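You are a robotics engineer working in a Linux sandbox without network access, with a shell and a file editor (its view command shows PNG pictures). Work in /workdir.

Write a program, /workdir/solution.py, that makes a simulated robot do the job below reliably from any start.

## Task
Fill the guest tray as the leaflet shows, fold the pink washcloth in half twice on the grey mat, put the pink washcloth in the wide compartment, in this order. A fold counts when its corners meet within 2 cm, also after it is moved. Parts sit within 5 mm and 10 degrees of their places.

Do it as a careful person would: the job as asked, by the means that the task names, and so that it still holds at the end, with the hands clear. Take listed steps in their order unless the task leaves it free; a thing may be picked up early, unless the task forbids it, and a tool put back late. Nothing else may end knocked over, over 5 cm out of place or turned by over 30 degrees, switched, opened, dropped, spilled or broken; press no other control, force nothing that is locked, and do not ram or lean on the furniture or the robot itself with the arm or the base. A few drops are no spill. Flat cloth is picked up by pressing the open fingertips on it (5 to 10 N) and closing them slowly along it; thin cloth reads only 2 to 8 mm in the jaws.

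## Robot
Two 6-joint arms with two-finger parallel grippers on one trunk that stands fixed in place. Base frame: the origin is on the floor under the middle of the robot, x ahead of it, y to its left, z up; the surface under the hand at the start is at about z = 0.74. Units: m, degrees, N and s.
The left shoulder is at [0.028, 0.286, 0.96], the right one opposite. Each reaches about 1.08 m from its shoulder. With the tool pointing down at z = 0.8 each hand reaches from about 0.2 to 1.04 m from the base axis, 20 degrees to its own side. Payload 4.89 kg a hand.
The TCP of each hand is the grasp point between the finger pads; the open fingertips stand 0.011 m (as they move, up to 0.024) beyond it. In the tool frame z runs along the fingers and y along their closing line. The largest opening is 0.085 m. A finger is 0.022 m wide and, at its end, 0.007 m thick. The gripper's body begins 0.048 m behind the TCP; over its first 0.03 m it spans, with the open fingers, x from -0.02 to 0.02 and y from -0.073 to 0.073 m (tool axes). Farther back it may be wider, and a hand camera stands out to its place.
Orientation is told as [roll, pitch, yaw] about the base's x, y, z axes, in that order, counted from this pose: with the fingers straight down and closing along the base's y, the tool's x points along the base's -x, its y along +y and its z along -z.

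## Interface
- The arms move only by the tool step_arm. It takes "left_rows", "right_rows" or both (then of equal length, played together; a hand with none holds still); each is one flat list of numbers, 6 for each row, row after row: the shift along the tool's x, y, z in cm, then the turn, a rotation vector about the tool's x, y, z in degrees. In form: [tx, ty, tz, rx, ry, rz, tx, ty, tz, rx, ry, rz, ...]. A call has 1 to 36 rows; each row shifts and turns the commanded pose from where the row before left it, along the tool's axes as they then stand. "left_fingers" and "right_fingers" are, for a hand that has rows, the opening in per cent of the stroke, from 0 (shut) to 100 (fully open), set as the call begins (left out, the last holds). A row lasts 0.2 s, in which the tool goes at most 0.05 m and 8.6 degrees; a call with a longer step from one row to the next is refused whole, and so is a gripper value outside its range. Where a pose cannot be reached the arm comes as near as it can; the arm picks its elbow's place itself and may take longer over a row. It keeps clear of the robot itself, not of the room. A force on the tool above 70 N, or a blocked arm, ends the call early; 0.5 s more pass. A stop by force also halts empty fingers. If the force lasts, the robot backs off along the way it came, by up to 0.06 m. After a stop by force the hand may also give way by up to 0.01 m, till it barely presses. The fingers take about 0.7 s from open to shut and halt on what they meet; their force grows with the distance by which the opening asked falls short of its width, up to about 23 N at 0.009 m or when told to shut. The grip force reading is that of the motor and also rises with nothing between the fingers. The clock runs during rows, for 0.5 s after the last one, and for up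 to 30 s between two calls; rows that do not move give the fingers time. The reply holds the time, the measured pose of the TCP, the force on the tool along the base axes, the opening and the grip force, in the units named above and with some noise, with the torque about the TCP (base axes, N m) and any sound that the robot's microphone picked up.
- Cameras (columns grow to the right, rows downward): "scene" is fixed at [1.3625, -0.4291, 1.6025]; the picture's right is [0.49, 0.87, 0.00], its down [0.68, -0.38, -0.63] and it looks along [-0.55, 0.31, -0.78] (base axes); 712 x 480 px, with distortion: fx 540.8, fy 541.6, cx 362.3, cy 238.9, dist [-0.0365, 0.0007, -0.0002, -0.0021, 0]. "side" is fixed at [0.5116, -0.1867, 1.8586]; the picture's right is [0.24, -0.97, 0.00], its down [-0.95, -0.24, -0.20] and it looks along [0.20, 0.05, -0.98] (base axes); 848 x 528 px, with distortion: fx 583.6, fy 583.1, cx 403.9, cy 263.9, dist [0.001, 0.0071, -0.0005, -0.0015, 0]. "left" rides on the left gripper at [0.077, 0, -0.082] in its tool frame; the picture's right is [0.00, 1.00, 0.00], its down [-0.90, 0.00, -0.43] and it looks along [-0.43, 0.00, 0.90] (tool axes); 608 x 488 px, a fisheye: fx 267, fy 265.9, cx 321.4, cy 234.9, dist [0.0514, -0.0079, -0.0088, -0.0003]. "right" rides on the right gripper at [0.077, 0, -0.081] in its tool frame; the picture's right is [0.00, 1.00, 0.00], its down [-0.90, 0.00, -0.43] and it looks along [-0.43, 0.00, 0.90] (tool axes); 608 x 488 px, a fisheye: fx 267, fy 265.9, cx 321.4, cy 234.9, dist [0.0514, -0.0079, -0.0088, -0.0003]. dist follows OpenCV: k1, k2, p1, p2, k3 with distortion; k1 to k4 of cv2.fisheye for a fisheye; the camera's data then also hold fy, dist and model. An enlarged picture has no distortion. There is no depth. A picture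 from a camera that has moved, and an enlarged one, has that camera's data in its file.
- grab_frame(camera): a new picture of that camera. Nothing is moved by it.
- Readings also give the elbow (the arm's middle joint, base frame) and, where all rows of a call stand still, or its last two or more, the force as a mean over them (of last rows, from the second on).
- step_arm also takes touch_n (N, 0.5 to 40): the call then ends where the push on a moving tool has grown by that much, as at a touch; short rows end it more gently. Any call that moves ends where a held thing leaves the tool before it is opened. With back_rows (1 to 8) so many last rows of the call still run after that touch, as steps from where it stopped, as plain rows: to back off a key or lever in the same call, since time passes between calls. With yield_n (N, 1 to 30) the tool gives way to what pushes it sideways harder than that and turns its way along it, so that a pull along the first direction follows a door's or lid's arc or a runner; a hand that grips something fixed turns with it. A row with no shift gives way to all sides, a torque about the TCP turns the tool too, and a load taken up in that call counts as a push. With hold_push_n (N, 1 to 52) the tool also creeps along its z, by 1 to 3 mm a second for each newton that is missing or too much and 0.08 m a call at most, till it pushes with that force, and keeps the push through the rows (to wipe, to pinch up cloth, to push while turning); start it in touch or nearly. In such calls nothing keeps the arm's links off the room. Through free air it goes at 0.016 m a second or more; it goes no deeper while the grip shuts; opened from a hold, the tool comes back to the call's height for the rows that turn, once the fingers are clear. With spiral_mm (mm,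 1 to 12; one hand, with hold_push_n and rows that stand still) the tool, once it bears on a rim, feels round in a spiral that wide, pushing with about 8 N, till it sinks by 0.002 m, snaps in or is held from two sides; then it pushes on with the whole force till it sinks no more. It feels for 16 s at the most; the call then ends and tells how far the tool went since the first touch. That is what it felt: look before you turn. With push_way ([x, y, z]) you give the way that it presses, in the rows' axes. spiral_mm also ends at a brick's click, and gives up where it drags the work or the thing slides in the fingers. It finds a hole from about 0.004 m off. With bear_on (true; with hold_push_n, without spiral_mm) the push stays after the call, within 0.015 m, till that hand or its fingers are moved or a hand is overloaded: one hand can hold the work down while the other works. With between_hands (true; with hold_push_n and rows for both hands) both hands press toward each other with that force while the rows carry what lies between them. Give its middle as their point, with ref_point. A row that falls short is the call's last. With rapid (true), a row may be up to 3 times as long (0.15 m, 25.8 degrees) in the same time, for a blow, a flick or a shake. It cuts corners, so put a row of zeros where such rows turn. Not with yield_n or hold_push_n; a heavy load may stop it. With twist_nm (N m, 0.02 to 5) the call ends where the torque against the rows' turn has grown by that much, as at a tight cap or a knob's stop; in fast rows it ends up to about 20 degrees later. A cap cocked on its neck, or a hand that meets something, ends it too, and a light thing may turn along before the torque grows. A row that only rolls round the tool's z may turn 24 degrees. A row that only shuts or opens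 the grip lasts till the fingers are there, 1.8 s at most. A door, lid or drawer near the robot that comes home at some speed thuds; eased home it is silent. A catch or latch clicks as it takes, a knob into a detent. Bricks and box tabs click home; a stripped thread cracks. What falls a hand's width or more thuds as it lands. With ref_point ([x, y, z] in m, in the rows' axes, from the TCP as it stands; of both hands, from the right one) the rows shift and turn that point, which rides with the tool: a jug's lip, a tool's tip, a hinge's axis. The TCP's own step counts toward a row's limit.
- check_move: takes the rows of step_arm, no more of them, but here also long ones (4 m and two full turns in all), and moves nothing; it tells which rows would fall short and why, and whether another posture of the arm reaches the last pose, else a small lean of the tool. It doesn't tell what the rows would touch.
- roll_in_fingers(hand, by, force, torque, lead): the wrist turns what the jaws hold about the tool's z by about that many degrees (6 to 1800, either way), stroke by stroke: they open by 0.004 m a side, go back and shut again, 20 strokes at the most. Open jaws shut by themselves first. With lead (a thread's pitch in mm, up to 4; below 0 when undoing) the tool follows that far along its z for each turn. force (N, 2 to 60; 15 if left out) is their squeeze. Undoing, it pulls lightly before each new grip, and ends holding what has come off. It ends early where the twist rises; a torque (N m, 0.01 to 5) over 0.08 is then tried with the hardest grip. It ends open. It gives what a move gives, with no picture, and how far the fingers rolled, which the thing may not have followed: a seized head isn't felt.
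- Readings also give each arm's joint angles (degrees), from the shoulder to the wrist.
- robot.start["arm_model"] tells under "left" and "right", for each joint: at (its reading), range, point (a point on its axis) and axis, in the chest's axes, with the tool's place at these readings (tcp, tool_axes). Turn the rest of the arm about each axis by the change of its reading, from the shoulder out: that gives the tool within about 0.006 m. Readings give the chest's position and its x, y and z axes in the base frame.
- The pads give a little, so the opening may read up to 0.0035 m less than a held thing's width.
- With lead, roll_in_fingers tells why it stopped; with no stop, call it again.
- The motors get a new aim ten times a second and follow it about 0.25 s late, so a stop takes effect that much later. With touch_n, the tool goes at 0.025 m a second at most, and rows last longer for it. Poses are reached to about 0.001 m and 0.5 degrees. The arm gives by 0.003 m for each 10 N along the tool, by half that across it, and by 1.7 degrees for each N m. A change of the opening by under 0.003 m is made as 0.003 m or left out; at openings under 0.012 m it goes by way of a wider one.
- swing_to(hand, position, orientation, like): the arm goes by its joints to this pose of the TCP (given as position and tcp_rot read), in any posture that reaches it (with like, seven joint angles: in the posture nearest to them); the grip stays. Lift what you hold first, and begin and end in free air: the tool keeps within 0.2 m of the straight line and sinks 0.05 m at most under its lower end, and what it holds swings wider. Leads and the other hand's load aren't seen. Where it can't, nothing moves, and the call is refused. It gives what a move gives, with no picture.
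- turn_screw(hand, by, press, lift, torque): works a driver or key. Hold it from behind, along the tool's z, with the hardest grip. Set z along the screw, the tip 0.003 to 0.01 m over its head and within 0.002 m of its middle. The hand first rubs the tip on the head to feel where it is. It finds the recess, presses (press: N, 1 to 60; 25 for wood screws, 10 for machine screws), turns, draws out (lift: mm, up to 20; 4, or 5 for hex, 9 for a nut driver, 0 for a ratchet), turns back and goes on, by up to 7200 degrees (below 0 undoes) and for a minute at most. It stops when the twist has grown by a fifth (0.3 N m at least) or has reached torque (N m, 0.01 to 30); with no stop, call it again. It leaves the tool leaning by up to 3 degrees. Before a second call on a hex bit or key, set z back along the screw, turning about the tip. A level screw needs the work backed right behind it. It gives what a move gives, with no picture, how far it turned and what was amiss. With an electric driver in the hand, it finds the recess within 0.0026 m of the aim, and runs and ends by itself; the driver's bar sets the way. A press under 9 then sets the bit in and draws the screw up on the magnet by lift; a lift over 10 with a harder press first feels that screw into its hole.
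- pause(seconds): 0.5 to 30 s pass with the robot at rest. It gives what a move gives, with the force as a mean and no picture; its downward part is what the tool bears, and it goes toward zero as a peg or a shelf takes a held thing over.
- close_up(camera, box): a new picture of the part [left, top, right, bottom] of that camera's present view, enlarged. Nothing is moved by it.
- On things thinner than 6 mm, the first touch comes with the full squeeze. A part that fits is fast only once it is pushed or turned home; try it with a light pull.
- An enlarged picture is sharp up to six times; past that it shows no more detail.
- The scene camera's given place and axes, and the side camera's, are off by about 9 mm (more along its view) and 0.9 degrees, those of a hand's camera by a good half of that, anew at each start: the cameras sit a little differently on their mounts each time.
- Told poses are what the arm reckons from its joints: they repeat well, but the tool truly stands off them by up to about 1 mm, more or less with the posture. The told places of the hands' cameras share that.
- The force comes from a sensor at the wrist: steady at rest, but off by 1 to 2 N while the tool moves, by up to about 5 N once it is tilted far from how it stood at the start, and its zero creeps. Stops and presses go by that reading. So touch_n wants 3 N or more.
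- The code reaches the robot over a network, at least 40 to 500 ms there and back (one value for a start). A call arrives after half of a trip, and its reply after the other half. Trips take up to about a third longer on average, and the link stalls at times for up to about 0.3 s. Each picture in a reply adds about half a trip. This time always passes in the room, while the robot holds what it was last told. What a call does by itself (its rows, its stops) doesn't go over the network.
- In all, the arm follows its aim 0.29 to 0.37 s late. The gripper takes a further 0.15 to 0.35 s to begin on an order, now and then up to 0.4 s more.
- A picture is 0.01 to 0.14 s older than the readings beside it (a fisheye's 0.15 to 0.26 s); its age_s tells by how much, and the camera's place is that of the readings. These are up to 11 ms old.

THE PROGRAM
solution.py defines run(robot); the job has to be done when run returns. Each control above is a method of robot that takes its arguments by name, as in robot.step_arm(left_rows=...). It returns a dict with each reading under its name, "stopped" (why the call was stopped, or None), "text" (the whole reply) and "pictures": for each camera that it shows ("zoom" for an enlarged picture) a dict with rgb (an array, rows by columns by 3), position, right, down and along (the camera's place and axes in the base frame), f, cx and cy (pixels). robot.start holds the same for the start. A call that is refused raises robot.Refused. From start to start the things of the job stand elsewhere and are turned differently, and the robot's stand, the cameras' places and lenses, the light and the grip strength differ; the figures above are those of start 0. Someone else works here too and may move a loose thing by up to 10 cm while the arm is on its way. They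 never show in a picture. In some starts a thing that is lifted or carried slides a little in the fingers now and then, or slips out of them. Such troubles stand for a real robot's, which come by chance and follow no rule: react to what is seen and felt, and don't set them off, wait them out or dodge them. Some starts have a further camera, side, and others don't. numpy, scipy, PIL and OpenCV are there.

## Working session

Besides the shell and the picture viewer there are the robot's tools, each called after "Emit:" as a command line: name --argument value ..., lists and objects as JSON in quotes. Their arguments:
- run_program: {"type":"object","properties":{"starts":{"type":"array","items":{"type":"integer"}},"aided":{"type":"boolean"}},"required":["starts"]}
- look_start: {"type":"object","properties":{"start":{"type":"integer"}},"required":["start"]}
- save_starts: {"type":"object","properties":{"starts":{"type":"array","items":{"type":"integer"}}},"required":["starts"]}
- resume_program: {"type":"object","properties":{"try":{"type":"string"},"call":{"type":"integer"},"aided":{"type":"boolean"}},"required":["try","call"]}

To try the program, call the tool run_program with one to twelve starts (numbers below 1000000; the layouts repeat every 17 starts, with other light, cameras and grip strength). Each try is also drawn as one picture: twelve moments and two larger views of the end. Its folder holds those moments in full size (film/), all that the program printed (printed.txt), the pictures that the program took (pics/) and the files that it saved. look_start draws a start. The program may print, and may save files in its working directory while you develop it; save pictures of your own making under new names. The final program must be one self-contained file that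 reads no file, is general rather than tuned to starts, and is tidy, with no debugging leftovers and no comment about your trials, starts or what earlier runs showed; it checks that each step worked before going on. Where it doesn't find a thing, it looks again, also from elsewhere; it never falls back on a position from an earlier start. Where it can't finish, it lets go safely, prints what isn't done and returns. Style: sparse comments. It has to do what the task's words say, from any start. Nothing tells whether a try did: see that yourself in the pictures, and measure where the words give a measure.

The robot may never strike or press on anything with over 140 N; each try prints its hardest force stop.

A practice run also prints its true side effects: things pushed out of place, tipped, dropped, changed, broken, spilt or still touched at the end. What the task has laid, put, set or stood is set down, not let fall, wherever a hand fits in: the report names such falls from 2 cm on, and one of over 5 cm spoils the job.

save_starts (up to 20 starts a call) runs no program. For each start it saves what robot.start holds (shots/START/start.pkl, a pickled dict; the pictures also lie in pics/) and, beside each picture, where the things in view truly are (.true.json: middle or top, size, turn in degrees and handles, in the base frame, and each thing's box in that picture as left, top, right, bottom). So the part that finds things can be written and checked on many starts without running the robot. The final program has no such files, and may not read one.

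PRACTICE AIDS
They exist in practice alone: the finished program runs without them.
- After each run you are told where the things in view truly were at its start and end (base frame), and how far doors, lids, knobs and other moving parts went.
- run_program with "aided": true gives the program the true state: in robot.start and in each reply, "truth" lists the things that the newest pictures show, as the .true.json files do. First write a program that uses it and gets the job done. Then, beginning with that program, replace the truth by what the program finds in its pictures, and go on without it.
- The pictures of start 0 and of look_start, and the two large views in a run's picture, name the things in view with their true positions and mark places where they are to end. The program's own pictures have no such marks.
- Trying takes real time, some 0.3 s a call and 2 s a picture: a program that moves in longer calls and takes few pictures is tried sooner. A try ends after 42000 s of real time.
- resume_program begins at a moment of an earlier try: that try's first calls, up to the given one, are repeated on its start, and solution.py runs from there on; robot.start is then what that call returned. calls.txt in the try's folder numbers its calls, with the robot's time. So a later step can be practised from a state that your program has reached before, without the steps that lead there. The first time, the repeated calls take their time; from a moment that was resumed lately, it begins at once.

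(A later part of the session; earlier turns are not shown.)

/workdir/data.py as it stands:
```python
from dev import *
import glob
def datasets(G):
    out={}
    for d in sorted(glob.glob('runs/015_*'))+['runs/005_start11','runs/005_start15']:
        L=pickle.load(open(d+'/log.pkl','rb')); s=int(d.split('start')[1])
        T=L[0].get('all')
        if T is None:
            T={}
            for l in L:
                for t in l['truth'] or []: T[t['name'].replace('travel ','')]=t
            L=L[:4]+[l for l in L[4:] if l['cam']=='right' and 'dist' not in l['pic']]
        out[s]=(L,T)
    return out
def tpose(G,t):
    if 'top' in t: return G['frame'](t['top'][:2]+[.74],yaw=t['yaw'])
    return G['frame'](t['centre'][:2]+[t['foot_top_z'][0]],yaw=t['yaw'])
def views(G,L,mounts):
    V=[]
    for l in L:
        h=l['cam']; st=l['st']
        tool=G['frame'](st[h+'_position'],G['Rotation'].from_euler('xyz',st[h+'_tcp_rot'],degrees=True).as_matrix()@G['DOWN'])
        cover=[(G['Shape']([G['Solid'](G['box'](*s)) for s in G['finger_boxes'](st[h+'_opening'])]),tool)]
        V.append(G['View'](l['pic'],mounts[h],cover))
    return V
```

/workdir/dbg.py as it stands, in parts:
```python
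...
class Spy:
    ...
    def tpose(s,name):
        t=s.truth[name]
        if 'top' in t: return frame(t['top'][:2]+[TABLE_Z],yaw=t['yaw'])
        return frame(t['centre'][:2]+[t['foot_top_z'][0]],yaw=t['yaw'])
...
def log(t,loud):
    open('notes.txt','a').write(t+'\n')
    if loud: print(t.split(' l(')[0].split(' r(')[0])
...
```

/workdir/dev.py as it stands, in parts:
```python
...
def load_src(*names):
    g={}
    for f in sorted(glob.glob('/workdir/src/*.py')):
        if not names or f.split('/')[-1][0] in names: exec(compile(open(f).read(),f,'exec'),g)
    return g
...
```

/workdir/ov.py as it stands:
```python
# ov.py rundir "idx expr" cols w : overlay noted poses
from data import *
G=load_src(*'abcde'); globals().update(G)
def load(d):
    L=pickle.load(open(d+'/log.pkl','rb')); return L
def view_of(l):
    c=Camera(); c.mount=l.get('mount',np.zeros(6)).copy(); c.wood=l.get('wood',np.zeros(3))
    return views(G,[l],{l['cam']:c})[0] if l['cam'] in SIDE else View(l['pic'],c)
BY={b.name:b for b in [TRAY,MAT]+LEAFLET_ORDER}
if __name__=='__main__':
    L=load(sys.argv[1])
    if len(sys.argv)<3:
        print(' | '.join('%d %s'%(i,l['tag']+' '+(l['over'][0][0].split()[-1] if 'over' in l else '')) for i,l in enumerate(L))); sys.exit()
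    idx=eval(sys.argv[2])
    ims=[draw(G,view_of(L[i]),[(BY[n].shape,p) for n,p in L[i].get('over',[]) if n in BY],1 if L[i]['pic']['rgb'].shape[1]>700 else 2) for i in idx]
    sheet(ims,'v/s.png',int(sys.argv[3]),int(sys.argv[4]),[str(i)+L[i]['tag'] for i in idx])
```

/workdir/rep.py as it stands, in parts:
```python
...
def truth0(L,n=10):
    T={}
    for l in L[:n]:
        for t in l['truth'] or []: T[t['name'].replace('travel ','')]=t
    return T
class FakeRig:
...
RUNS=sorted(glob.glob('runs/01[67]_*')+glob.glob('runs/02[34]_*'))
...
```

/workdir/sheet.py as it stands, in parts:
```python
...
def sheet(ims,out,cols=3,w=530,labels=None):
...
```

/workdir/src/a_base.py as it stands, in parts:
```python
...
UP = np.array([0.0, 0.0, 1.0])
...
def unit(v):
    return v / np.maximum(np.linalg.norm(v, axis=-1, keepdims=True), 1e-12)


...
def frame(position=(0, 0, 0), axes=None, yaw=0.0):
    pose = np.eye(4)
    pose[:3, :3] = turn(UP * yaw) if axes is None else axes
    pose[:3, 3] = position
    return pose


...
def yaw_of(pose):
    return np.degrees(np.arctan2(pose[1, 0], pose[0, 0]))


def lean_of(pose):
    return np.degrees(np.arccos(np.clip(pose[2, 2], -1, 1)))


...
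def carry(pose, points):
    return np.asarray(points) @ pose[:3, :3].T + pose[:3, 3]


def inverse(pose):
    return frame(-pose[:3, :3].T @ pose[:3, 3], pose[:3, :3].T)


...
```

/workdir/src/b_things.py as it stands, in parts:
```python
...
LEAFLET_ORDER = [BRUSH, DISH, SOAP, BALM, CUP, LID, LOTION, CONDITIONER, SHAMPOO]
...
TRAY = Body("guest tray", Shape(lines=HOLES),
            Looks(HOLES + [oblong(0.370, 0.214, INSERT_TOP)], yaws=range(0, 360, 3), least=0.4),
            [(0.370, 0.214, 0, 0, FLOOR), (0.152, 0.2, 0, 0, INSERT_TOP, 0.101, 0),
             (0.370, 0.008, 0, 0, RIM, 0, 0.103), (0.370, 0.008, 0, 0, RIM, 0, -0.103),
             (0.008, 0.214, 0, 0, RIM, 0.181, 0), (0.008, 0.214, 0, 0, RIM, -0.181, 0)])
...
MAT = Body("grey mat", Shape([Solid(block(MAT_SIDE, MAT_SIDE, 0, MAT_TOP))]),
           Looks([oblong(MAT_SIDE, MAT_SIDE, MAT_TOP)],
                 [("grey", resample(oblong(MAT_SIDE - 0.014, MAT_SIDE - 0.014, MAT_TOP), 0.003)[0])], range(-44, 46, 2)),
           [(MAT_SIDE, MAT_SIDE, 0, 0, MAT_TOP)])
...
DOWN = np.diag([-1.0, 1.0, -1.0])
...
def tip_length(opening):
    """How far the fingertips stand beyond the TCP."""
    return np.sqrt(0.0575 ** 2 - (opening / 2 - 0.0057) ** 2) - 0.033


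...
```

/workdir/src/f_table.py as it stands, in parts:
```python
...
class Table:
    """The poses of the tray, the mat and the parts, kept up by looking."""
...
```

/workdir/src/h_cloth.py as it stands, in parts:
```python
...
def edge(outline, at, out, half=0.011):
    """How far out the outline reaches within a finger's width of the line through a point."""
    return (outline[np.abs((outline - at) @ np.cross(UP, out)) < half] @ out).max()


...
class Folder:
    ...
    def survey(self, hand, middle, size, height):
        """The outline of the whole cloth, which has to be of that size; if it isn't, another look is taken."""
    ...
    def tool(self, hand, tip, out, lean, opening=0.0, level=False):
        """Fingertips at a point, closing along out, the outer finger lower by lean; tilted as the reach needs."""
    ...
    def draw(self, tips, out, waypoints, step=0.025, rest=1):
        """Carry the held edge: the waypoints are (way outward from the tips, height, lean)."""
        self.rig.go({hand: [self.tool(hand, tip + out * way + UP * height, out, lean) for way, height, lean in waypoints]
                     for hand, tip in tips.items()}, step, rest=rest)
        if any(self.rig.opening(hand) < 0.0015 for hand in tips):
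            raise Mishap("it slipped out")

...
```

```bash
cd /workdir; grep -E "^\[(16[5-9]|17[0-4])\]" runs/027_start59/notes.txt | cut -c1-120; sed -n 168,173p runs/027_start59/calls.txt; grep -E " (press|shut|up|down|open) " runs/027_start64/notes.txt | tail -5 | cut -c1-150; python3 ov.py runs/027_start63 | cut -c1-700;  python3 ov.py runs/027_start53 | cut -c1-900; cat runs/027_start*/notes.txt | grep -E "^\[[0-9]+\] t[0-9]+ [a-z]+ down " | awk '{a[$3]=a[$3]" "$5*1000} END{for(k in a) print k,substr(a[k],1,90)}'
```

```text
[167] t324 condi at 1.412 err -0.2 -0.3 -0.1 lean 0.0/0 z 0.74
[169] t328 condi gripped 0.030 
168 325.6 s step_arm
169 327.7 s step_arm
170 329.0 s step_arm
171 331.9 s step_arm
172 332.8 s step_arm
173 336.6 s step_arm
[221] t508 press (-18 -129 22) (-11 -126 16) (-9 -121 6) (-22 -120 26) top 37 SPREAD 13 r(-64 -106 15) w54.4 F[-1, -1, 1]
[226] t515 shut (-30 -113 30) (-30 -118 23) (-9 -121 6) (-29 -82 57) top 57 SPREAD 43 r(-64 -82 14) w11.5 F[-1, -4, 7]
[227] t520 up (-28 -74 241) (-25 -78 235) (-9 -128 89) (-30 -51 271) top 270 SPREAD 79 r(-64 -46 227) w10.4 F[-1, -1, 0]
[230] t532 down (-49 -50 51) (-58 -50 40) (5 -99 9) (-27 -55 83) top 82 SPREAD 80 r(-28 -13 45) w8.5 F[1, 0, 0]
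[233] t538 open (-82 -59 13) (-77 -64 9) (5 -99 9) (-68 -61 23) top 35 SPREAD 95 r(-48 -13 47) w48.5 F[0, 0, 0]
0   | 1   | 2   | 3   | 4   | 5   | 6   | 7   | 8   | 9   | 10  review brush | 11  at brush | 12  held tray brush | 13  held tray brush | 14  seated brush | 15  review dish | 16  at dish | 17  held tray dish | 18  held tray dish | 19  seated dish | 20  review soap | 21  at soap | 22  review soap | 23  review soap | 24  at soap | 25  held tray soap | 26  held tray soap | 27  held tray soap | 28  held tray moved soap | 29  held tray soap | 30  held tray soap | 31  held tray soap | 32  held tray soap | 33  held soap | 34  held soap | 35  review soap | 36  at soap | 37  held tray soap | 38  held tray soap | 39  held tray soap | 40  held tray soap | 41  held tray soap | 42  held tray soap | 43  h
0   | 1   | 2   | 3   | 4   | 5   | 6   | 7   | 8   | 9   | 10  review brush | 11  at brush | 12   | 13   | 14   | 15   | 16  review brush | 17  at brush | 18  held tray brush | 19  held tray brush | 20  seated brush | 21  review dish | 22  at dish | 23  held tray dish | 24   | 25   | 26   | 27   | 28  seated dish | 29  review soap | 30  at soap | 31  held tray soap | 32  held tray soap | 33  held tray soap | 34  held tray soap | 35  held tray soap | 36  held tray soap | 37  held tray soap | 38  held tray soap | 39  held soap | 40  held soap | 41  review soap | 42  at soap | 43  held tray soap | 44  held tray soap | 45  held tray soap | 46  held tray soap | 47  seated soap | 48  review balm | 49  at balm | 50  held tray balm | 51  held tray balm | 52  seated balm | 53  review cup | 54  at cup | 55  held tray cup | 56  held tray cup | 57  seated cup | 58  review lid | 59  at lid | 60  hel
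condi  1 1 1 1 1 1 1 0
dish  11 0 0 14 0 0 0 11 0 6
lotio  2 1 1 0 1 1 1 0 1
lid  0 0 0 0 0 0 0 0 0
balm  0 0 0 0 0 0 0 0 0
shamp  3 1 1 1 2 0 1 1
cup  1 1 1 1 1 1 0 0 1
brush  1 2 0 2 3 1 1 1 0 0 1
soap  0 22 22 21 22 21 14 0 0 0 0 0 0 13 13 13 13 13 13 13 13 13 13 13 13 12 12 13 13 13 13 13 
```

```bash
cd /workdir && cat src/c_vision.py src/d_finding.py
```

```text
# ---------------------------------------------------------------- pictures

class Camera:
    """What is learnt about a camera: how it sits off its told pose, and the tone it gives the table's wood."""

    def __init__(self):
        self.mount, self.wood = np.zeros(6), np.zeros(3)


class View:
    def __init__(self, picture, camera, cover=()):
        self.picture, self.camera, self.cover = picture, camera, list(cover)
        self.told = frame(picture["position"], np.column_stack([picture[k] for k in ("right", "down", "along")]))
        self.height, self.width = picture["rgb"].shape[:2]
        self.tones = cv2.GaussianBlur(np.log(picture["rgb"].astype(np.float32) + 20), (0, 0), 0.8)

    @property
    def pose(self):
        return nudged(self.told, self.camera.mount)

    @property
    def eye(self):
        return place_of(self.pose)

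    def project(self, points, pose=None):
        pose = self.pose if pose is None else pose
        local = (points - pose[:3, 3]) @ pose[:3, :3]
        x, y, z = local[..., 0], local[..., 1], local[..., 2]
        p = self.picture
        if p.get("model") == "fisheye":
            off = np.hypot(x, y) + 1e-12
            angle = np.minimum(np.arctan2(off, z), 1.45)
            scale = angle * np.polyval(vec(p["dist"][3::-1], 1), angle ** 2) / off
            x, y = x * scale, y * scale
        else:
            x, y = x / np.maximum(z, 1e-3), y / np.maximum(z, 1e-3)
            if "dist" in p:
                k1, k2, p1, p2, k3 = p["dist"]
                r = np.minimum(x * x + y * y, 1.5)
                scale = 1 + r * (k1 + r * (k2 + r * k3))
                x, y = (x * scale + 2 * p1 * x * y + p2 * (r + 2 * x * x),
                        y * scale + 2 * p2 * x * y + p1 * (r + 2 * y * y))
        return np.stack([p["cx"] + p["f"] * x, p["cy"] + p.get("fy", p["f"]) * y], axis=-1)

    def holds(self, pixels, border=3):
        u, v = pixels[..., 0], pixels[..., 1]
        inside = (u > border) & (v > border) & (u < self.width - 1 - border) & (v < self.height - 1 - border)
        if self.picture.get("model") == "fisheye":
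            inside &= np.hypot(u - self.picture["cx"], v - self.picture["cy"]) < 1.08 * self.picture["f"]
        return inside

    def shows(self, points, others=()):
        seen = self.holds(self.project(points))
        for shape, pose in self.cover + list(others):
            seen[seen] = ~shape.hides(pose, points[seen], self.eye, 0.0015)
        return seen

    def pixel_size(self, point):
        return np.linalg.norm(point - self.eye) / self.picture["f"]

    def votes(self, paints):
        """For every other pixel, 1 if it has the hue of one of the paints and -1 if it hasn't."""
        return 2 * np.max([likeness(self.tones[::2, ::2], self.camera, paint, (4, 1.2, 1.2)) for paint in paints], axis=0) - 1


def sample(image, pixels):
    pixels = pixels.astype(np.float32)
    return cv2.remap(image, pixels[..., 0], pixels[..., 1], cv2.INTER_LINEAR, borderMode=cv2.BORDER_REPLICATE)


def nearest_edges(view, pixels, normals, reach):
    """Offset along each normal to the best edge within reach (pixels), and whether there is one."""
    at = np.arange(-np.ceil(reach) - 2, np.ceil(reach) + 2.1, 0.5)
    tones = sample(view.tones, pixels[:, None] + at[:, None] * normals[:, None])
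    slope = np.linalg.norm(tones[:, 2:] - tones[:, :-2], axis=2)
    before, middle, after = slope[:, :-2], slope[:, 1:-1], slope[:, 2:]
    at = at[2:-2]
    floor = np.percentile(slope, 25, axis=1)[:, None]
    peak = (middle >= before) & (middle > after) & (middle > 0.02) & (middle > 1.5 * floor)
    worth = peak * np.sqrt(middle) * np.exp(-0.5 * (at / (0.6 * reach)) ** 2)
    rows, k = np.arange(len(pixels)), worth.argmax(axis=1)
    a, b, c = before[rows, k], middle[rows, k], after[rows, k]
    return at[k] + 0.25 * (a - c) / np.minimum(a - 2 * b + c, -1e-9), peak[rows, k]


def match_edges(shape, pose, view, others, reach):
    size = view.pixel_size(place_of(pose))
    points, ways = shape.edges(pose, view, max(3, 0.001 / size))
    keep = view.shows(carry(pose, points), others)
    points, ways = points[keep], ways[keep]
    if not len(points):
        return points, np.zeros((0, 2)), np.zeros((0, 2)), 0
    pixels = view.project(carry(pose, points))
    normals = unit(view.project(carry(pose, points + 1e-4 * ways)) - pixels)[:, ::-1] * [1, -1]
    offset, found = nearest_edges(view, pixels, normals, max(reach / size, 1.5))
    return points[found], (pixels + offset[:, None] * normals)[found], normals[found], len(points)


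def fit(shape, pose, views, slack, reaches=(0.003, 0.002, 0.001, 0.0006), others=(), pivot=None,
        mount_slack=None, seen=None):
    """Move the shape till its edges lie on those of the views; gives its pose and the share of edges met.

    slack says how far the pose may be off, in its own axes or the pivot's. With mount_slack the camera's mount
    is fitted too; seen then gives the pose at which the shape appears in each view to begin with.
    """
    pivot = pose if pivot is None else pivot
    rest = inverse(pivot) @ pose
    mount = views[0].camera.mount
    slack = vec(slack, np.zeros(6) if mount_slack is None else mount_slack)
    free = np.flatnonzero(slack)
    state = vec(np.zeros(6), mount)

    def misses(state):
        moved = nudged(pivot, state[:6]) @ rest
        return np.concatenate([
            ((view.project(carry(moved, points), None if mount_slack is None else nudged(view.told, state[6:]))
              - pixels) * normals).sum(axis=1) for view, (points, pixels, normals, _) in zip(views, matches)])

    for reach in reaches:
        poses, seen = seen or [nudged(pivot, state[:6]) @ rest] * len(views), None
        matches = [match_edges(shape, at, view, others, reach) for at, view in zip(poses, views)]
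        miss = misses(state)
        if len(miss) < 12:
            return pose, 0.0
        slopes = np.column_stack([(misses(state + 1e-3 * slack * (np.arange(12) == k)) - miss) * 1e3 for k in free])
        step = np.zeros(len(free))
        for _ in range(10):
            left = miss + slopes @ step
            spread = max(0.4, 1.2 * np.median(np.abs(left)))
            weight = 0.5 / (1 + (left / spread) ** 2) ** 1.5
            step = -np.linalg.solve(slopes.T @ (slopes * weight[:, None]) + np.eye(len(free)),
                                    slopes.T @ (miss * weight) + state[free] / slack[free])
        state[free] += step * slack[free]
        if mount_slack is not None:
            mount[:] = state[6:]
    limit = max(0.8, 0.00035 / views[0].pixel_size(place_of(pose)))
    share = np.sum(np.abs(misses(state)) < limit) / sum(m[3] for m in matches)
    return nudged(pivot, state[:6]) @ rest, share


def shade(tones, camera):
    """Lightness, redness and blueness, counted from those of the table's wood."""
    red, green, blue = np.moveaxis(tones - camera.wood, -1, 0)
    return np.stack([(red + green + blue) / 3, red - green, blue - green], axis=-1)


def likeness(tones, camera, paint, latitude=1.0):
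    middle, spread = PAINTS[paint]
    off = np.abs(shade(tones, camera) - middle) / (np.array(spread) * latitude)
    return np.exp(-2 * (np.maximum(off - 1, 0) ** 2).sum(axis=-1))


def coverage(shape, pose, view, others):
    """For each pixel, the number of the shape's solid that shows there, counted from 1."""
    solids = [(k + 1, carry(pose, part.points)) for k, part in enumerate(shape.parts)]
    solids += [(0, carry(at, part.points)) for hider, at in others for part in hider.parts]
    solids.sort(key=lambda solid: -np.linalg.norm(solid[1].mean(axis=0) - view.eye))
    numbers = np.zeros((view.height, view.width), np.uint8)
    for number, points in solids + [(0, carry(at, part.points)) for hider, at in view.cover for part in hider.parts]:
        cv2.fillConvexPoly(numbers, cv2.convexHull(view.project(points).clip(-5e3, 5e3).astype(np.int32)), number)
    return numbers[::2, ::2]


Fit = namedtuple("Fit", "merit pose")


def best_fit(shape, guess, views, slack, steps, others=(), pivot=None):
    """The fit that edges and colours bear out best; the farther from the guess, the better it has to be.

    The search begins at each of the steps (in the axes of the pivot), and goes on around the best of them.
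    """
    pivot = guess if pivot is None else pivot
    others = [(hider, at) for hider, at in others if np.linalg.norm((at - guess)[:3, 3]) < 0.12]
    votes = [[0] + [view.votes(part.paints) for part in shape.parts] for view in views]
    area = sum(np.count_nonzero(coverage(shape, guess, view, others)) for view in views) + 1

    def trial(start, step, reaches):
        pose, edges = fit(shape, nudged(pivot, step) @ inverse(pivot) @ start, views, slack, reaches, others, pivot)
        colour = sum(np.choose(coverage(shape, pose, view, others), vote).sum() for view, vote in zip(views, votes))
        off = inverse(guess) @ pose
        strain = 4 * np.linalg.norm(place_of(off)) + 0.004 * np.linalg.norm(turn_of(off[:3, :3]))
        return Fit(edges + 0.6 * colour / area - strain, pose)

    near = [np.zeros(6)] + [way * step for step in np.diag(slack)[np.ptp(steps, axis=0) > 0] for way in (1, -1)]
    fits = [trial(guess, step, (0.003, 0.002, 0.001, 0.0006)) for step in steps]
    fits += [trial(guess, step, (0.001, 0.0006)) for step in near]
    for count in (len(steps) // 12, 1, 1):
        fits.sort(key=lambda found: -found.merit)
        fits += [trial(found.pose, step, (0.0015, 0.001, 0.0006)) for found in fits[:count] for step in near]
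    return max(fits, key=lambda found: found.merit)


def spread(x=(0,), y=(0,), z=(0,), about_y=(0,)):
    return np.array([[a, b, c, 0, d, 0] for a in x for b in y for c in z for d in about_y], float)


# ---------------------------------------------------------------- finding things

class Plan:
    """A patch of the table as seen from straight above, at any height, drawn from some views."""

    def __init__(self, views, low, high, cell=0.002, ground=0.0):
        self.views, self.cell, self.ground, self.layers = views, cell, TABLE_Z + ground, {}
        self.grid = np.stack(np.meshgrid(*(np.arange(a, b, cell) for a, b in zip(low, high)), indexing="ij"), -1)

    def points(self, height):
        return np.dstack([self.grid, np.full(self.grid.shape[:2], self.ground + height)])

    def layer(self, height, paint=None):
        """How much each cell looks like the paint; with none, the way that edges run there (doubled angle)."""
        if (height, paint) not in self.layers:
            points, total, weights = self.points(height), 0, 1e-6
            for view in self.views:
                pixels = view.project(points)
                tones = sample(view.tones, pixels)
                weight = (view.holds(pixels) * unit(view.eye - points)[..., 2] ** (1 if paint else 5))[..., None]
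                if paint:
                    value = likeness(tones, view.camera, paint)[..., None]
                else:
                    a, b = np.gradient(tones, axis=(0, 1))
                    value = np.dstack([(a * a - b * b).sum(-1), 2 * (a * b).sum(-1)])
                    value /= (a * a + b * b).sum(-1)[..., None] + 0.03 ** 2
                total, weights = total + weight * value, weights + weight
            self.layers[height, paint] = cv2.GaussianBlur((total / weights).astype(np.float32), (0, 0), 0.8)
        return self.layers[height, paint]

    def gather(self, layer, points, weights):
        """The weighted mean of a layer over the points, laid around each cell in turn."""
        cells = np.round(points[:, :2] / self.cell).astype(int)
        half = np.abs(cells).max()
        kernel = np.zeros((2 * half + 1,) * 2, np.float32)
        np.add.at(kernel, tuple((cells + half).T), weights / len(points))
        return cv2.filter2D(layer, -1, kernel, borderType=cv2.BORDER_CONSTANT)

    def score(self, looks, yaw):
        spin = turn(UP * yaw).T
        points, ways = (np.vstack(a) @ spin for a in zip(*(resample(loop, self.cell) for loop in looks.outlines)))
        grain = self.layer(points[0, 2])
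        score = np.maximum(self.gather(grain[..., 0], points, ways[:, 1] ** 2 - ways[:, 0] ** 2)
                           + self.gather(grain[..., 1], points, -2 * ways[:, 0] * ways[:, 1]), 0)
        for paint, points in looks.paints:
            score *= np.sqrt(np.maximum(self.gather(self.layer(points[0, 2], paint), points @ spin, 1.0), 0.01))
        return score

    def find(self, looks, yaws=None, taken=()):
        """The likeliest pose with these looks that is not where another thing is, and its score."""
        yaws = looks.yaws if yaws is None else yaws
        scores = np.stack([self.score(looks, yaw) for yaw in yaws])
        for thing, pose in taken:
            scores[:, thing.gaps(pose, self.points(0.002)) < 0.006] = 0
        k, i, j = np.unravel_index(scores.argmax(), scores.shape)
        return frame(vec(self.grid[i, j], self.ground), yaw=yaws[k]), scores[k, i, j]
```

```bash
cd /workdir && python3 - <<'E'
import sys; sys.argv=['']
from ov import *
ims=[];lab=[]
for r,ii in [('027_start63',[17,18,19]),('027_start66',[18,19]),('027_start53',[28]),('027_start52',[20]),('027_start56',[0,4,5,6,7])]:
    L=load('runs/'+r)
    if r.endswith('52'): ii=[i for i,l in enumerate(L) if 'over' in l and l['over'][0][0]=='soap dish' and 'held' in l['tag']][-1:]
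    for i in ii:
        if i>=len(L): continue
        ims.append(draw(G,view_of(L[i]),[(BY[n].shape,p) for n,p in L[i].get('over',[]) if n in BY],1 if L[i]['pic']['rgb'].shape[1]>700 else 2)); lab.append(r[-2:]+' %d'%i+L[i]['tag'])
sheet(ims,'v/s.png',4,480,lab)
E
```

```text
(no output)
```

View /workdir/v/s.png

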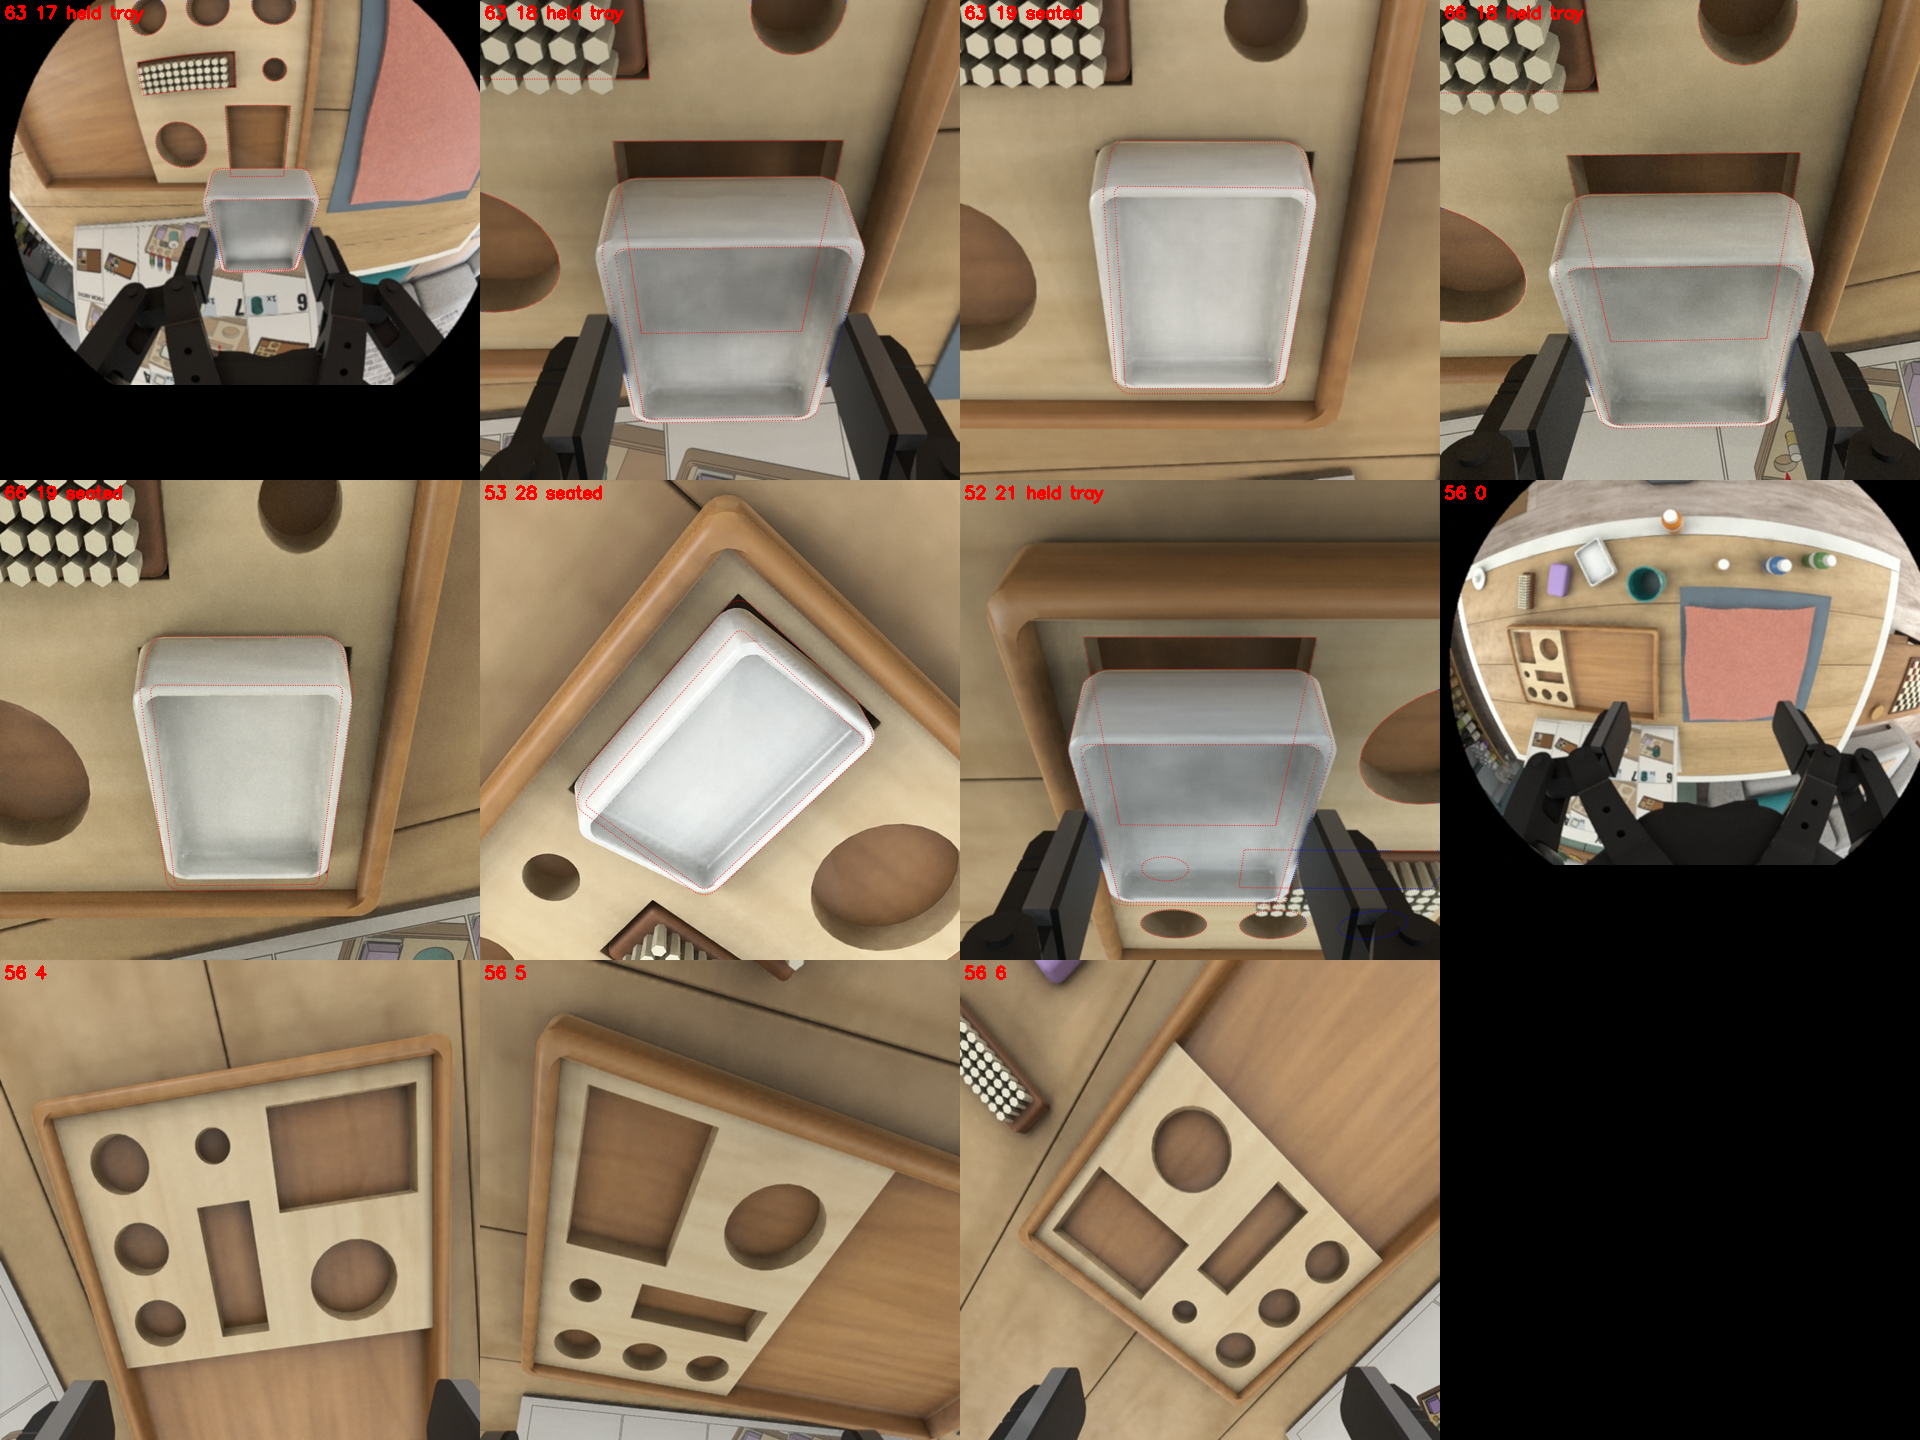

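```bash
cd /workdir
cat > m16.py <<'E'
import sys; sys.argv=['']
from ov import *
import glob
G=load_src(*'abcdefg'); globals().update(G); BY={b.name:b for b in [TRAY,MAT]+LEAFLET_ORDER}
R={}
for d in sorted(glob.glob('runs/027*')):
    L=load(d); z0=None
    for l in L:
        if 'over' not in l: continue
        n,p=l['over'][0]
        if n=='guest tray': continue
        h=l['cam']; st=l['st']; tool=frame(st[h+'_position'],Rotation.from_euler('xyz',st[h+'_tcp_rot'],degrees=True).as_matrix()@DOWN)
        if ' at' in l['tag']: ref=inverse(p)@tool; continue
        if 'held' in l['tag']:
            pad=carry(tool,UP*(tip_length(st[h+'_opening'])-.01)); rel=inverse(p)@tool
            xh=unit(tool[:3,0]*[1,1,0]); q=carry(inverse(p),pad); o=p[:3,:3]@(q*[1,1,0])
            R.setdefault(n,[]).append((d[-2:],l['pic'].get('model')=='fisheye',o@xh*1e3,o@tool[:3,1]*1e3,(rel[2,3]-ref[2,3])*1e3,lean_of(rel)-lean_of(ref)))
for n,r in R.items():
    seen=set(); r=[x for x in r if not x[1] and not (x[0] in seen or seen.add(x[0]))]
    print(n[:9],' '.join('%s:%.1f/%.1f/%.1f/%.0f'%(x[0],*x[2:]) for x in r))
E
python3 m16.py; cat rep.py
```

```text
nail brus 52:0.7/0.0/-0.7/-0 53:0.1/-0.5/-1.8/-0 54:-0.3/0.2/0.3/-0 55:-0.6/-0.2/0.0/-0 57:-0.6/0.0/-1.8/-2 58:0.3/-0.5/-0.3/0 59:0.9/-0.1/0.1/0 61:-0.5/0.0/0.1/0 63:0.4/-0.0/0.0/-0 64:0.2/0.1/0.1/0 66:-0.2/0.2/0.0/-0
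soap dish 52:0.7/-0.4/0.0/2 54:0.6/-0.1/0.1/-0 55:1.4/0.9/2.0/-1 57:0.1/-0.1/-0.6/-0 58:0.4/0.1/1.3/-1 59:-0.1/0.7/0.6/0 61:0.5/0.0/0.7/-0 63:2.9/-0.3/0.9/1 64:0.1/-0.3/0.3/0 66:3.2/-0.1/2.4/1
guest soa 52:0.1/-0.4/0.7/-0 53:0.6/-0.3/0.4/-0 54:-0.3/-0.5/0.1/-0 55:-0.3/0.0/0.2/0 57:-0.1/-0.2/0.4/-0 58:0.7/-0.4/-0.2/0 59:0.1/0.9/0.2/0 61:-0.3/-0.2/-0.1/-0 63:-0.4/0.3/0.7/-0 64:0.5/-0.5/0.4/-0 66:0.3/0.7/0.8/-0
lip balm 52:0.5/-0.6/0.7/-1 53:1.2/-0.2/1.2/-1 54:0.2/-0.5/0.9/-0 55:0.6/0.2/0.6/-0 57:0.1/-0.1/-0.2/-1 58:0.5/-0.2/0.8/-1 59:1.2/-0.3/0.9/0 61:0.4/-0.0/0.3/-1 64:0.7/-0.3/1.0/-1
rinsing c 52:-0.4/-0.6/0.1/-0 53:-0.7/-0.5/0.2/0 54:-1.0/-0.4/0.4/-0 55:-0.0/0.0/0.6/-0 57:-0.5/-0.3/-0.1/-0 58:0.2/-0.5/0.1/-0 59:0.7/0.7/-4.3/-0 61:0.7/0.0/0.9/0 64:0.1/-0.4/-0.3/1
cup lid 52:-0.4/-0.8/-0.7/0 53:-0.2/-0.1/-1.3/-0 54:0.2/-0.4/-1.0/-1 55:-0.7/0.2/-2.0/-1 57:-0.0/0.1/-0.8/-0 58:0.1/-0.7/-1.1/-1 59:-0.1/0.5/-0.7/-1 61:-2.6/-0.3/-3.0/0 64:-0.1/-0.4/-0.8/1
lotion bo 52:-0.2/-0.7/-1.1/1 53:-0.6/-0.3/-0.2/1 54:-0.7/-0.4/-0.4/1 55:-0.5/0.1/0.1/0 57:-0.3/0.1/-0.6/1 58:-0.8/-0.2/-0.6/-0 59:-0.9/0.7/-1.0/1 61:-0.7/0.2/-0.0/-1 64:-0.1/-0.6/-0.7/-1
condition 52:-0.4/-0.3/-0.1/1 53:0.0/0.1/2.6/1 54:-0.6/-0.2/-0.2/1 55:-0.5/0.3/-0.9/1 57:-0.7/-0.1/-0.7/1 58:-0.9/0.0/-0.2/1 61:0.2/0.5/-0.3/-0 64:0.4/0.0/0.5/-0
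shampoo b 52:-1.3/-0.2/0.2/1 53:-1.1/0.2/-0.5/1 54:0.1/-0.8/-0.7/-1 55:-0.4/0.3/-0.2/1 57:-1.7/0.0/-1.2/2 58:-0.1/-0.1/-0.4/-0 61:-0.1/0.3/-0.5/-1 64:-0.3/-0.1/-0.3/-1
# offline replay of the survey on logged runs
from data import *
G=load_src(); globals().update(G); G['note']=lambda *a:0; G['note_found']=lambda f:0
BY={b.name:b for b in [TRAY,MAT]+LEAFLET_ORDER}
def truth0(L,n=10):
    T={}
    for l in L[:n]:
        for t in l['truth'] or []: T[t['name'].replace('travel ','')]=t
    return T
class FakeRig:
    def __init__(s,L): s.L=L; s.k=0; s.cameras={h:Camera() for h in SIDE}; s.seen=[]
    def go(s,*a,**k): pass
    def look(s,hand,around=None):
        l=s.L[s.k]; s.k+=1; assert l['cam']==hand; v=views(G,[l],s.cameras)[0]; s.seen.append(v); return v
RUNS=sorted(glob.glob('runs/01[67]_*')+glob.glob('runs/02[34]_*'))
def replay(d):
    L=pickle.load(open(d+'/log.pkl','rb')); rig=FakeRig(L); tb=Table(rig); tb.survey(); return L,rig,tb,truth0(L)
if __name__=='__main__':
    f=G['fit']
    def spy(shape,pose,vs,*a,**k):
        p,s=f(shape,pose,vs,*a,**k)
        if shape in(MAT.shape,TRAY.shape): out.append('%.2f'%s+('|' if 'seen' in k else ''))
        return p,s
    G['fit']=spy; G['note_found']=lambda f:out.extend('(%.2f)'%s for _,s in f.values())
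    for d in (RUNS if len(sys.argv)<2 else [r for r in RUNS if r.split('start')[1] in sys.argv[1:]]):
        out=[]; L,rig,tb,T=replay(d)
        e=lambda b:((tb.at[b]-tpose(G,T[b.name]))[:2,3]*1e3).round(1)
        print(d[-7:],' '.join(out),'tray',e(TRAY),'mat',e(MAT),(rig.cameras['left'].mount*[1e3,1e3,1e3,1,1,1]).round(1).tolist(),'miss',[b.name for b in LEAFLET_ORDER if b not in tb.at or b.name in T and np.abs(e(b)).max()>10])
```

```bash
cd /workdir && cat > m17.py <<'E'
import sys; sys.argv=['']
from rep import *
L=pickle.load(open('runs/027_start56/log.pkl','rb')); T=truth0(L); tp=tpose(G,T['guest tray'])
f=G['fit']
def spy(shape,pose,vs,*a,**k):
    p,s=f(shape,pose,vs,*a,**k); print('fit from',((pose-tp)[:3,3]*1e3).round(1),round(yaw_of(pose)-yaw_of(tp),1),'to',((p-tp)[:3,3]*1e3).round(1),round(yaw_of(p)-yaw_of(tp),1),round(s,2),vs[0].camera.mount.round(4)); return p,s
G['fit']=spy; G['note_found']=lambda fo:print([(b.name,round(s,2),((p-tpose(G,T[b.name]))[:2,3]*1e3).round(1),round(yaw_of(p),1)) for b,(p,s) in fo.items()],yaw_of(tp))
rig=FakeRig(L); tb=Table(rig)
try: tb.survey()
except Exception as e: print(repr(e))
E
python3 m17.py
```

```text
[('guest tray', np.float32(0.76), array([-6., -1.]), np.float64(-93.0)), ('grey mat', np.float32(0.46), array([-1.,  2.]), np.float64(0.0))] -95.0
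fit from [-4. -5.  0.] 1.0 to [-3.3 -5.9  4.6] 0.6 0.61 [ 0.     0.    -0.008  0.     0.     0.   ]
fit from [-6.  1.  0.] -0.0 to [-11.3  -0.2   4.8] 0.3 0.97 [ 0.     0.    -0.008  0.     0.     0.   ]
fit from [0. 5. 0.] 1.0 to [-1.   5.   5.8] 0.7 0.67 [ 0.     0.    -0.008  0.     0.     0.   ]
Trouble('the guest tray could not be measured')
```

```bash
cd /workdir && cat > m18.py <<'E'
import sys; arg=sys.argv[1:]; sys.argv=['']
from rep import *
RUNS+=sorted(glob.glob('runs/027*'))
f=G['fit']; out=[]
def spy(shape,pose,vs,slack,reaches=(0.003, 0.002, 0.001, 0.0006),*a,**k):
    p,s=f(shape,pose,vs,slack,reaches,*a,**k)
    if 'seen' in k: out.append('%.2f|'%s)
    elif len(reaches)>=4 and reaches[0]==.008:
        p2,s2=f(shape,p,vs,slack,(.004,.002,.002,.001,.001)); p3,s3=f(shape,p2,vs,slack,(.003,.002,.001,.001)); out.append('%d/%d/%d'%(s*100,s2*100,s3*100))
    return p,s
G['fit']=spy; Table.find_parts=lambda *a:0
for d in RUNS[int(arg[0])::2]:
    out.clear(); L=pickle.load(open(d+'/log.pkl','rb'))[:11]; rig=FakeRig(L); tb=Table(rig)
    try: tb.survey()
    except Exception as e: out.append(repr(e)[:20])
    print(d[-2:],' '.join(out),flush=True)
E
(python3 m18.py 0 > a.txt & python3 m18.py 1 > b.txt; wait); cat a.txt b.txt
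```

```text
34 77/77/78 84/85/85 82/81/82 0.79| 99/99/99 99/99/99 99/99/99 1.00|
36 93/94/94 98/98/98 98/98/98 0.98| 99/99/99 98/98/98 98/98/98 0.99|
37 67/68/69 83/84/84 71/70/71 0.76| 99/100/99 97/96/97 100/100/100 0.99|
39 90/90/90 81/92/92 85/86/86 0.84| 98/98/98 99/99/98 98/98/98 0.99|
47 98/98/98 97/97/97 94/94/93 0.96| 100/100/100 98/99/99 98/97/98 0.98|
50 80/80/82 85/84/84 72/73/72 0.80| 100/100/100 90/84/84 99/99/99 0.99|
52 97/97/98 98/98/98 96/96/96 0.98| 100/100/100 98/98/98 99/99/99 1.00|
54 90/90/89 99/99/99 94/94/94 0.94| 99/99/100 99/99/100 90/99/99 0.99|
56 60/58/57 96/96/96 66/67/67 Trouble('the guest t
58 88/88/88 96/96/96 93/93/93 0.93| 99/99/99 99/99/99 99/99/99 1.00|
61 95/95/95 99/99/99 97/97/97 0.95| 100/100/100 98/98/98 100/100/100 0.99|
64 99/99/99 100/100/100 99/99/99 0.99| 100/100/100 99/99/99 97/97/97 1.00|
35 89/89/89 96/97/97 91/91/90 0.92| 99/99/99 99/99/99 99/98/99 1.00|
44 99/98/98 99/99/99 98/98/98 0.99| 100/100/100 97/96/96 99/99/99 0.99|
38 60/58/57 98/98/98 95/95/95 0.97| 99/99/99 97/97/98 99/99/99 0.99|
46 97/97/97 99/99/99 89/89/89 0.96| 99/99/99 99/99/99 98/98/99 0.99|
49 73/74/74 68/69/69 63/62/62 0.66| 98/98/97 96/96/96 99/99/99 0.92|
51 99/100/99 99/99/99 97/96/97 0.99| 100/100/100 99/99/99 99/99/99 1.00|
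53 99/99/99 98/98/98 97/97/96 0.99| 100/100/99 98/98/98 99/99/99 1.00|
55 94/95/94 100/100/100 99/99/99 0.97| 99/99/99 99/99/99 99/99/99 1.00|
57 91/91/91 99/99/99 98/98/98 0.96| 100/99/100 99/99/99 99/99/99 1.00|
59 92/92/92 65/96/96 98/98/97 0.96| 100/100/100 99/98/98 99/98/99 1.00|
63 99/99/99 99/99/99 92/93/93 0.98| 100/100/100 99/99/99 99/99/99 1.00|
66 98/98/98 99/99/99 98/98/98 0.99| 99/99/99 95/95/95 100/100/99 0.99|
```

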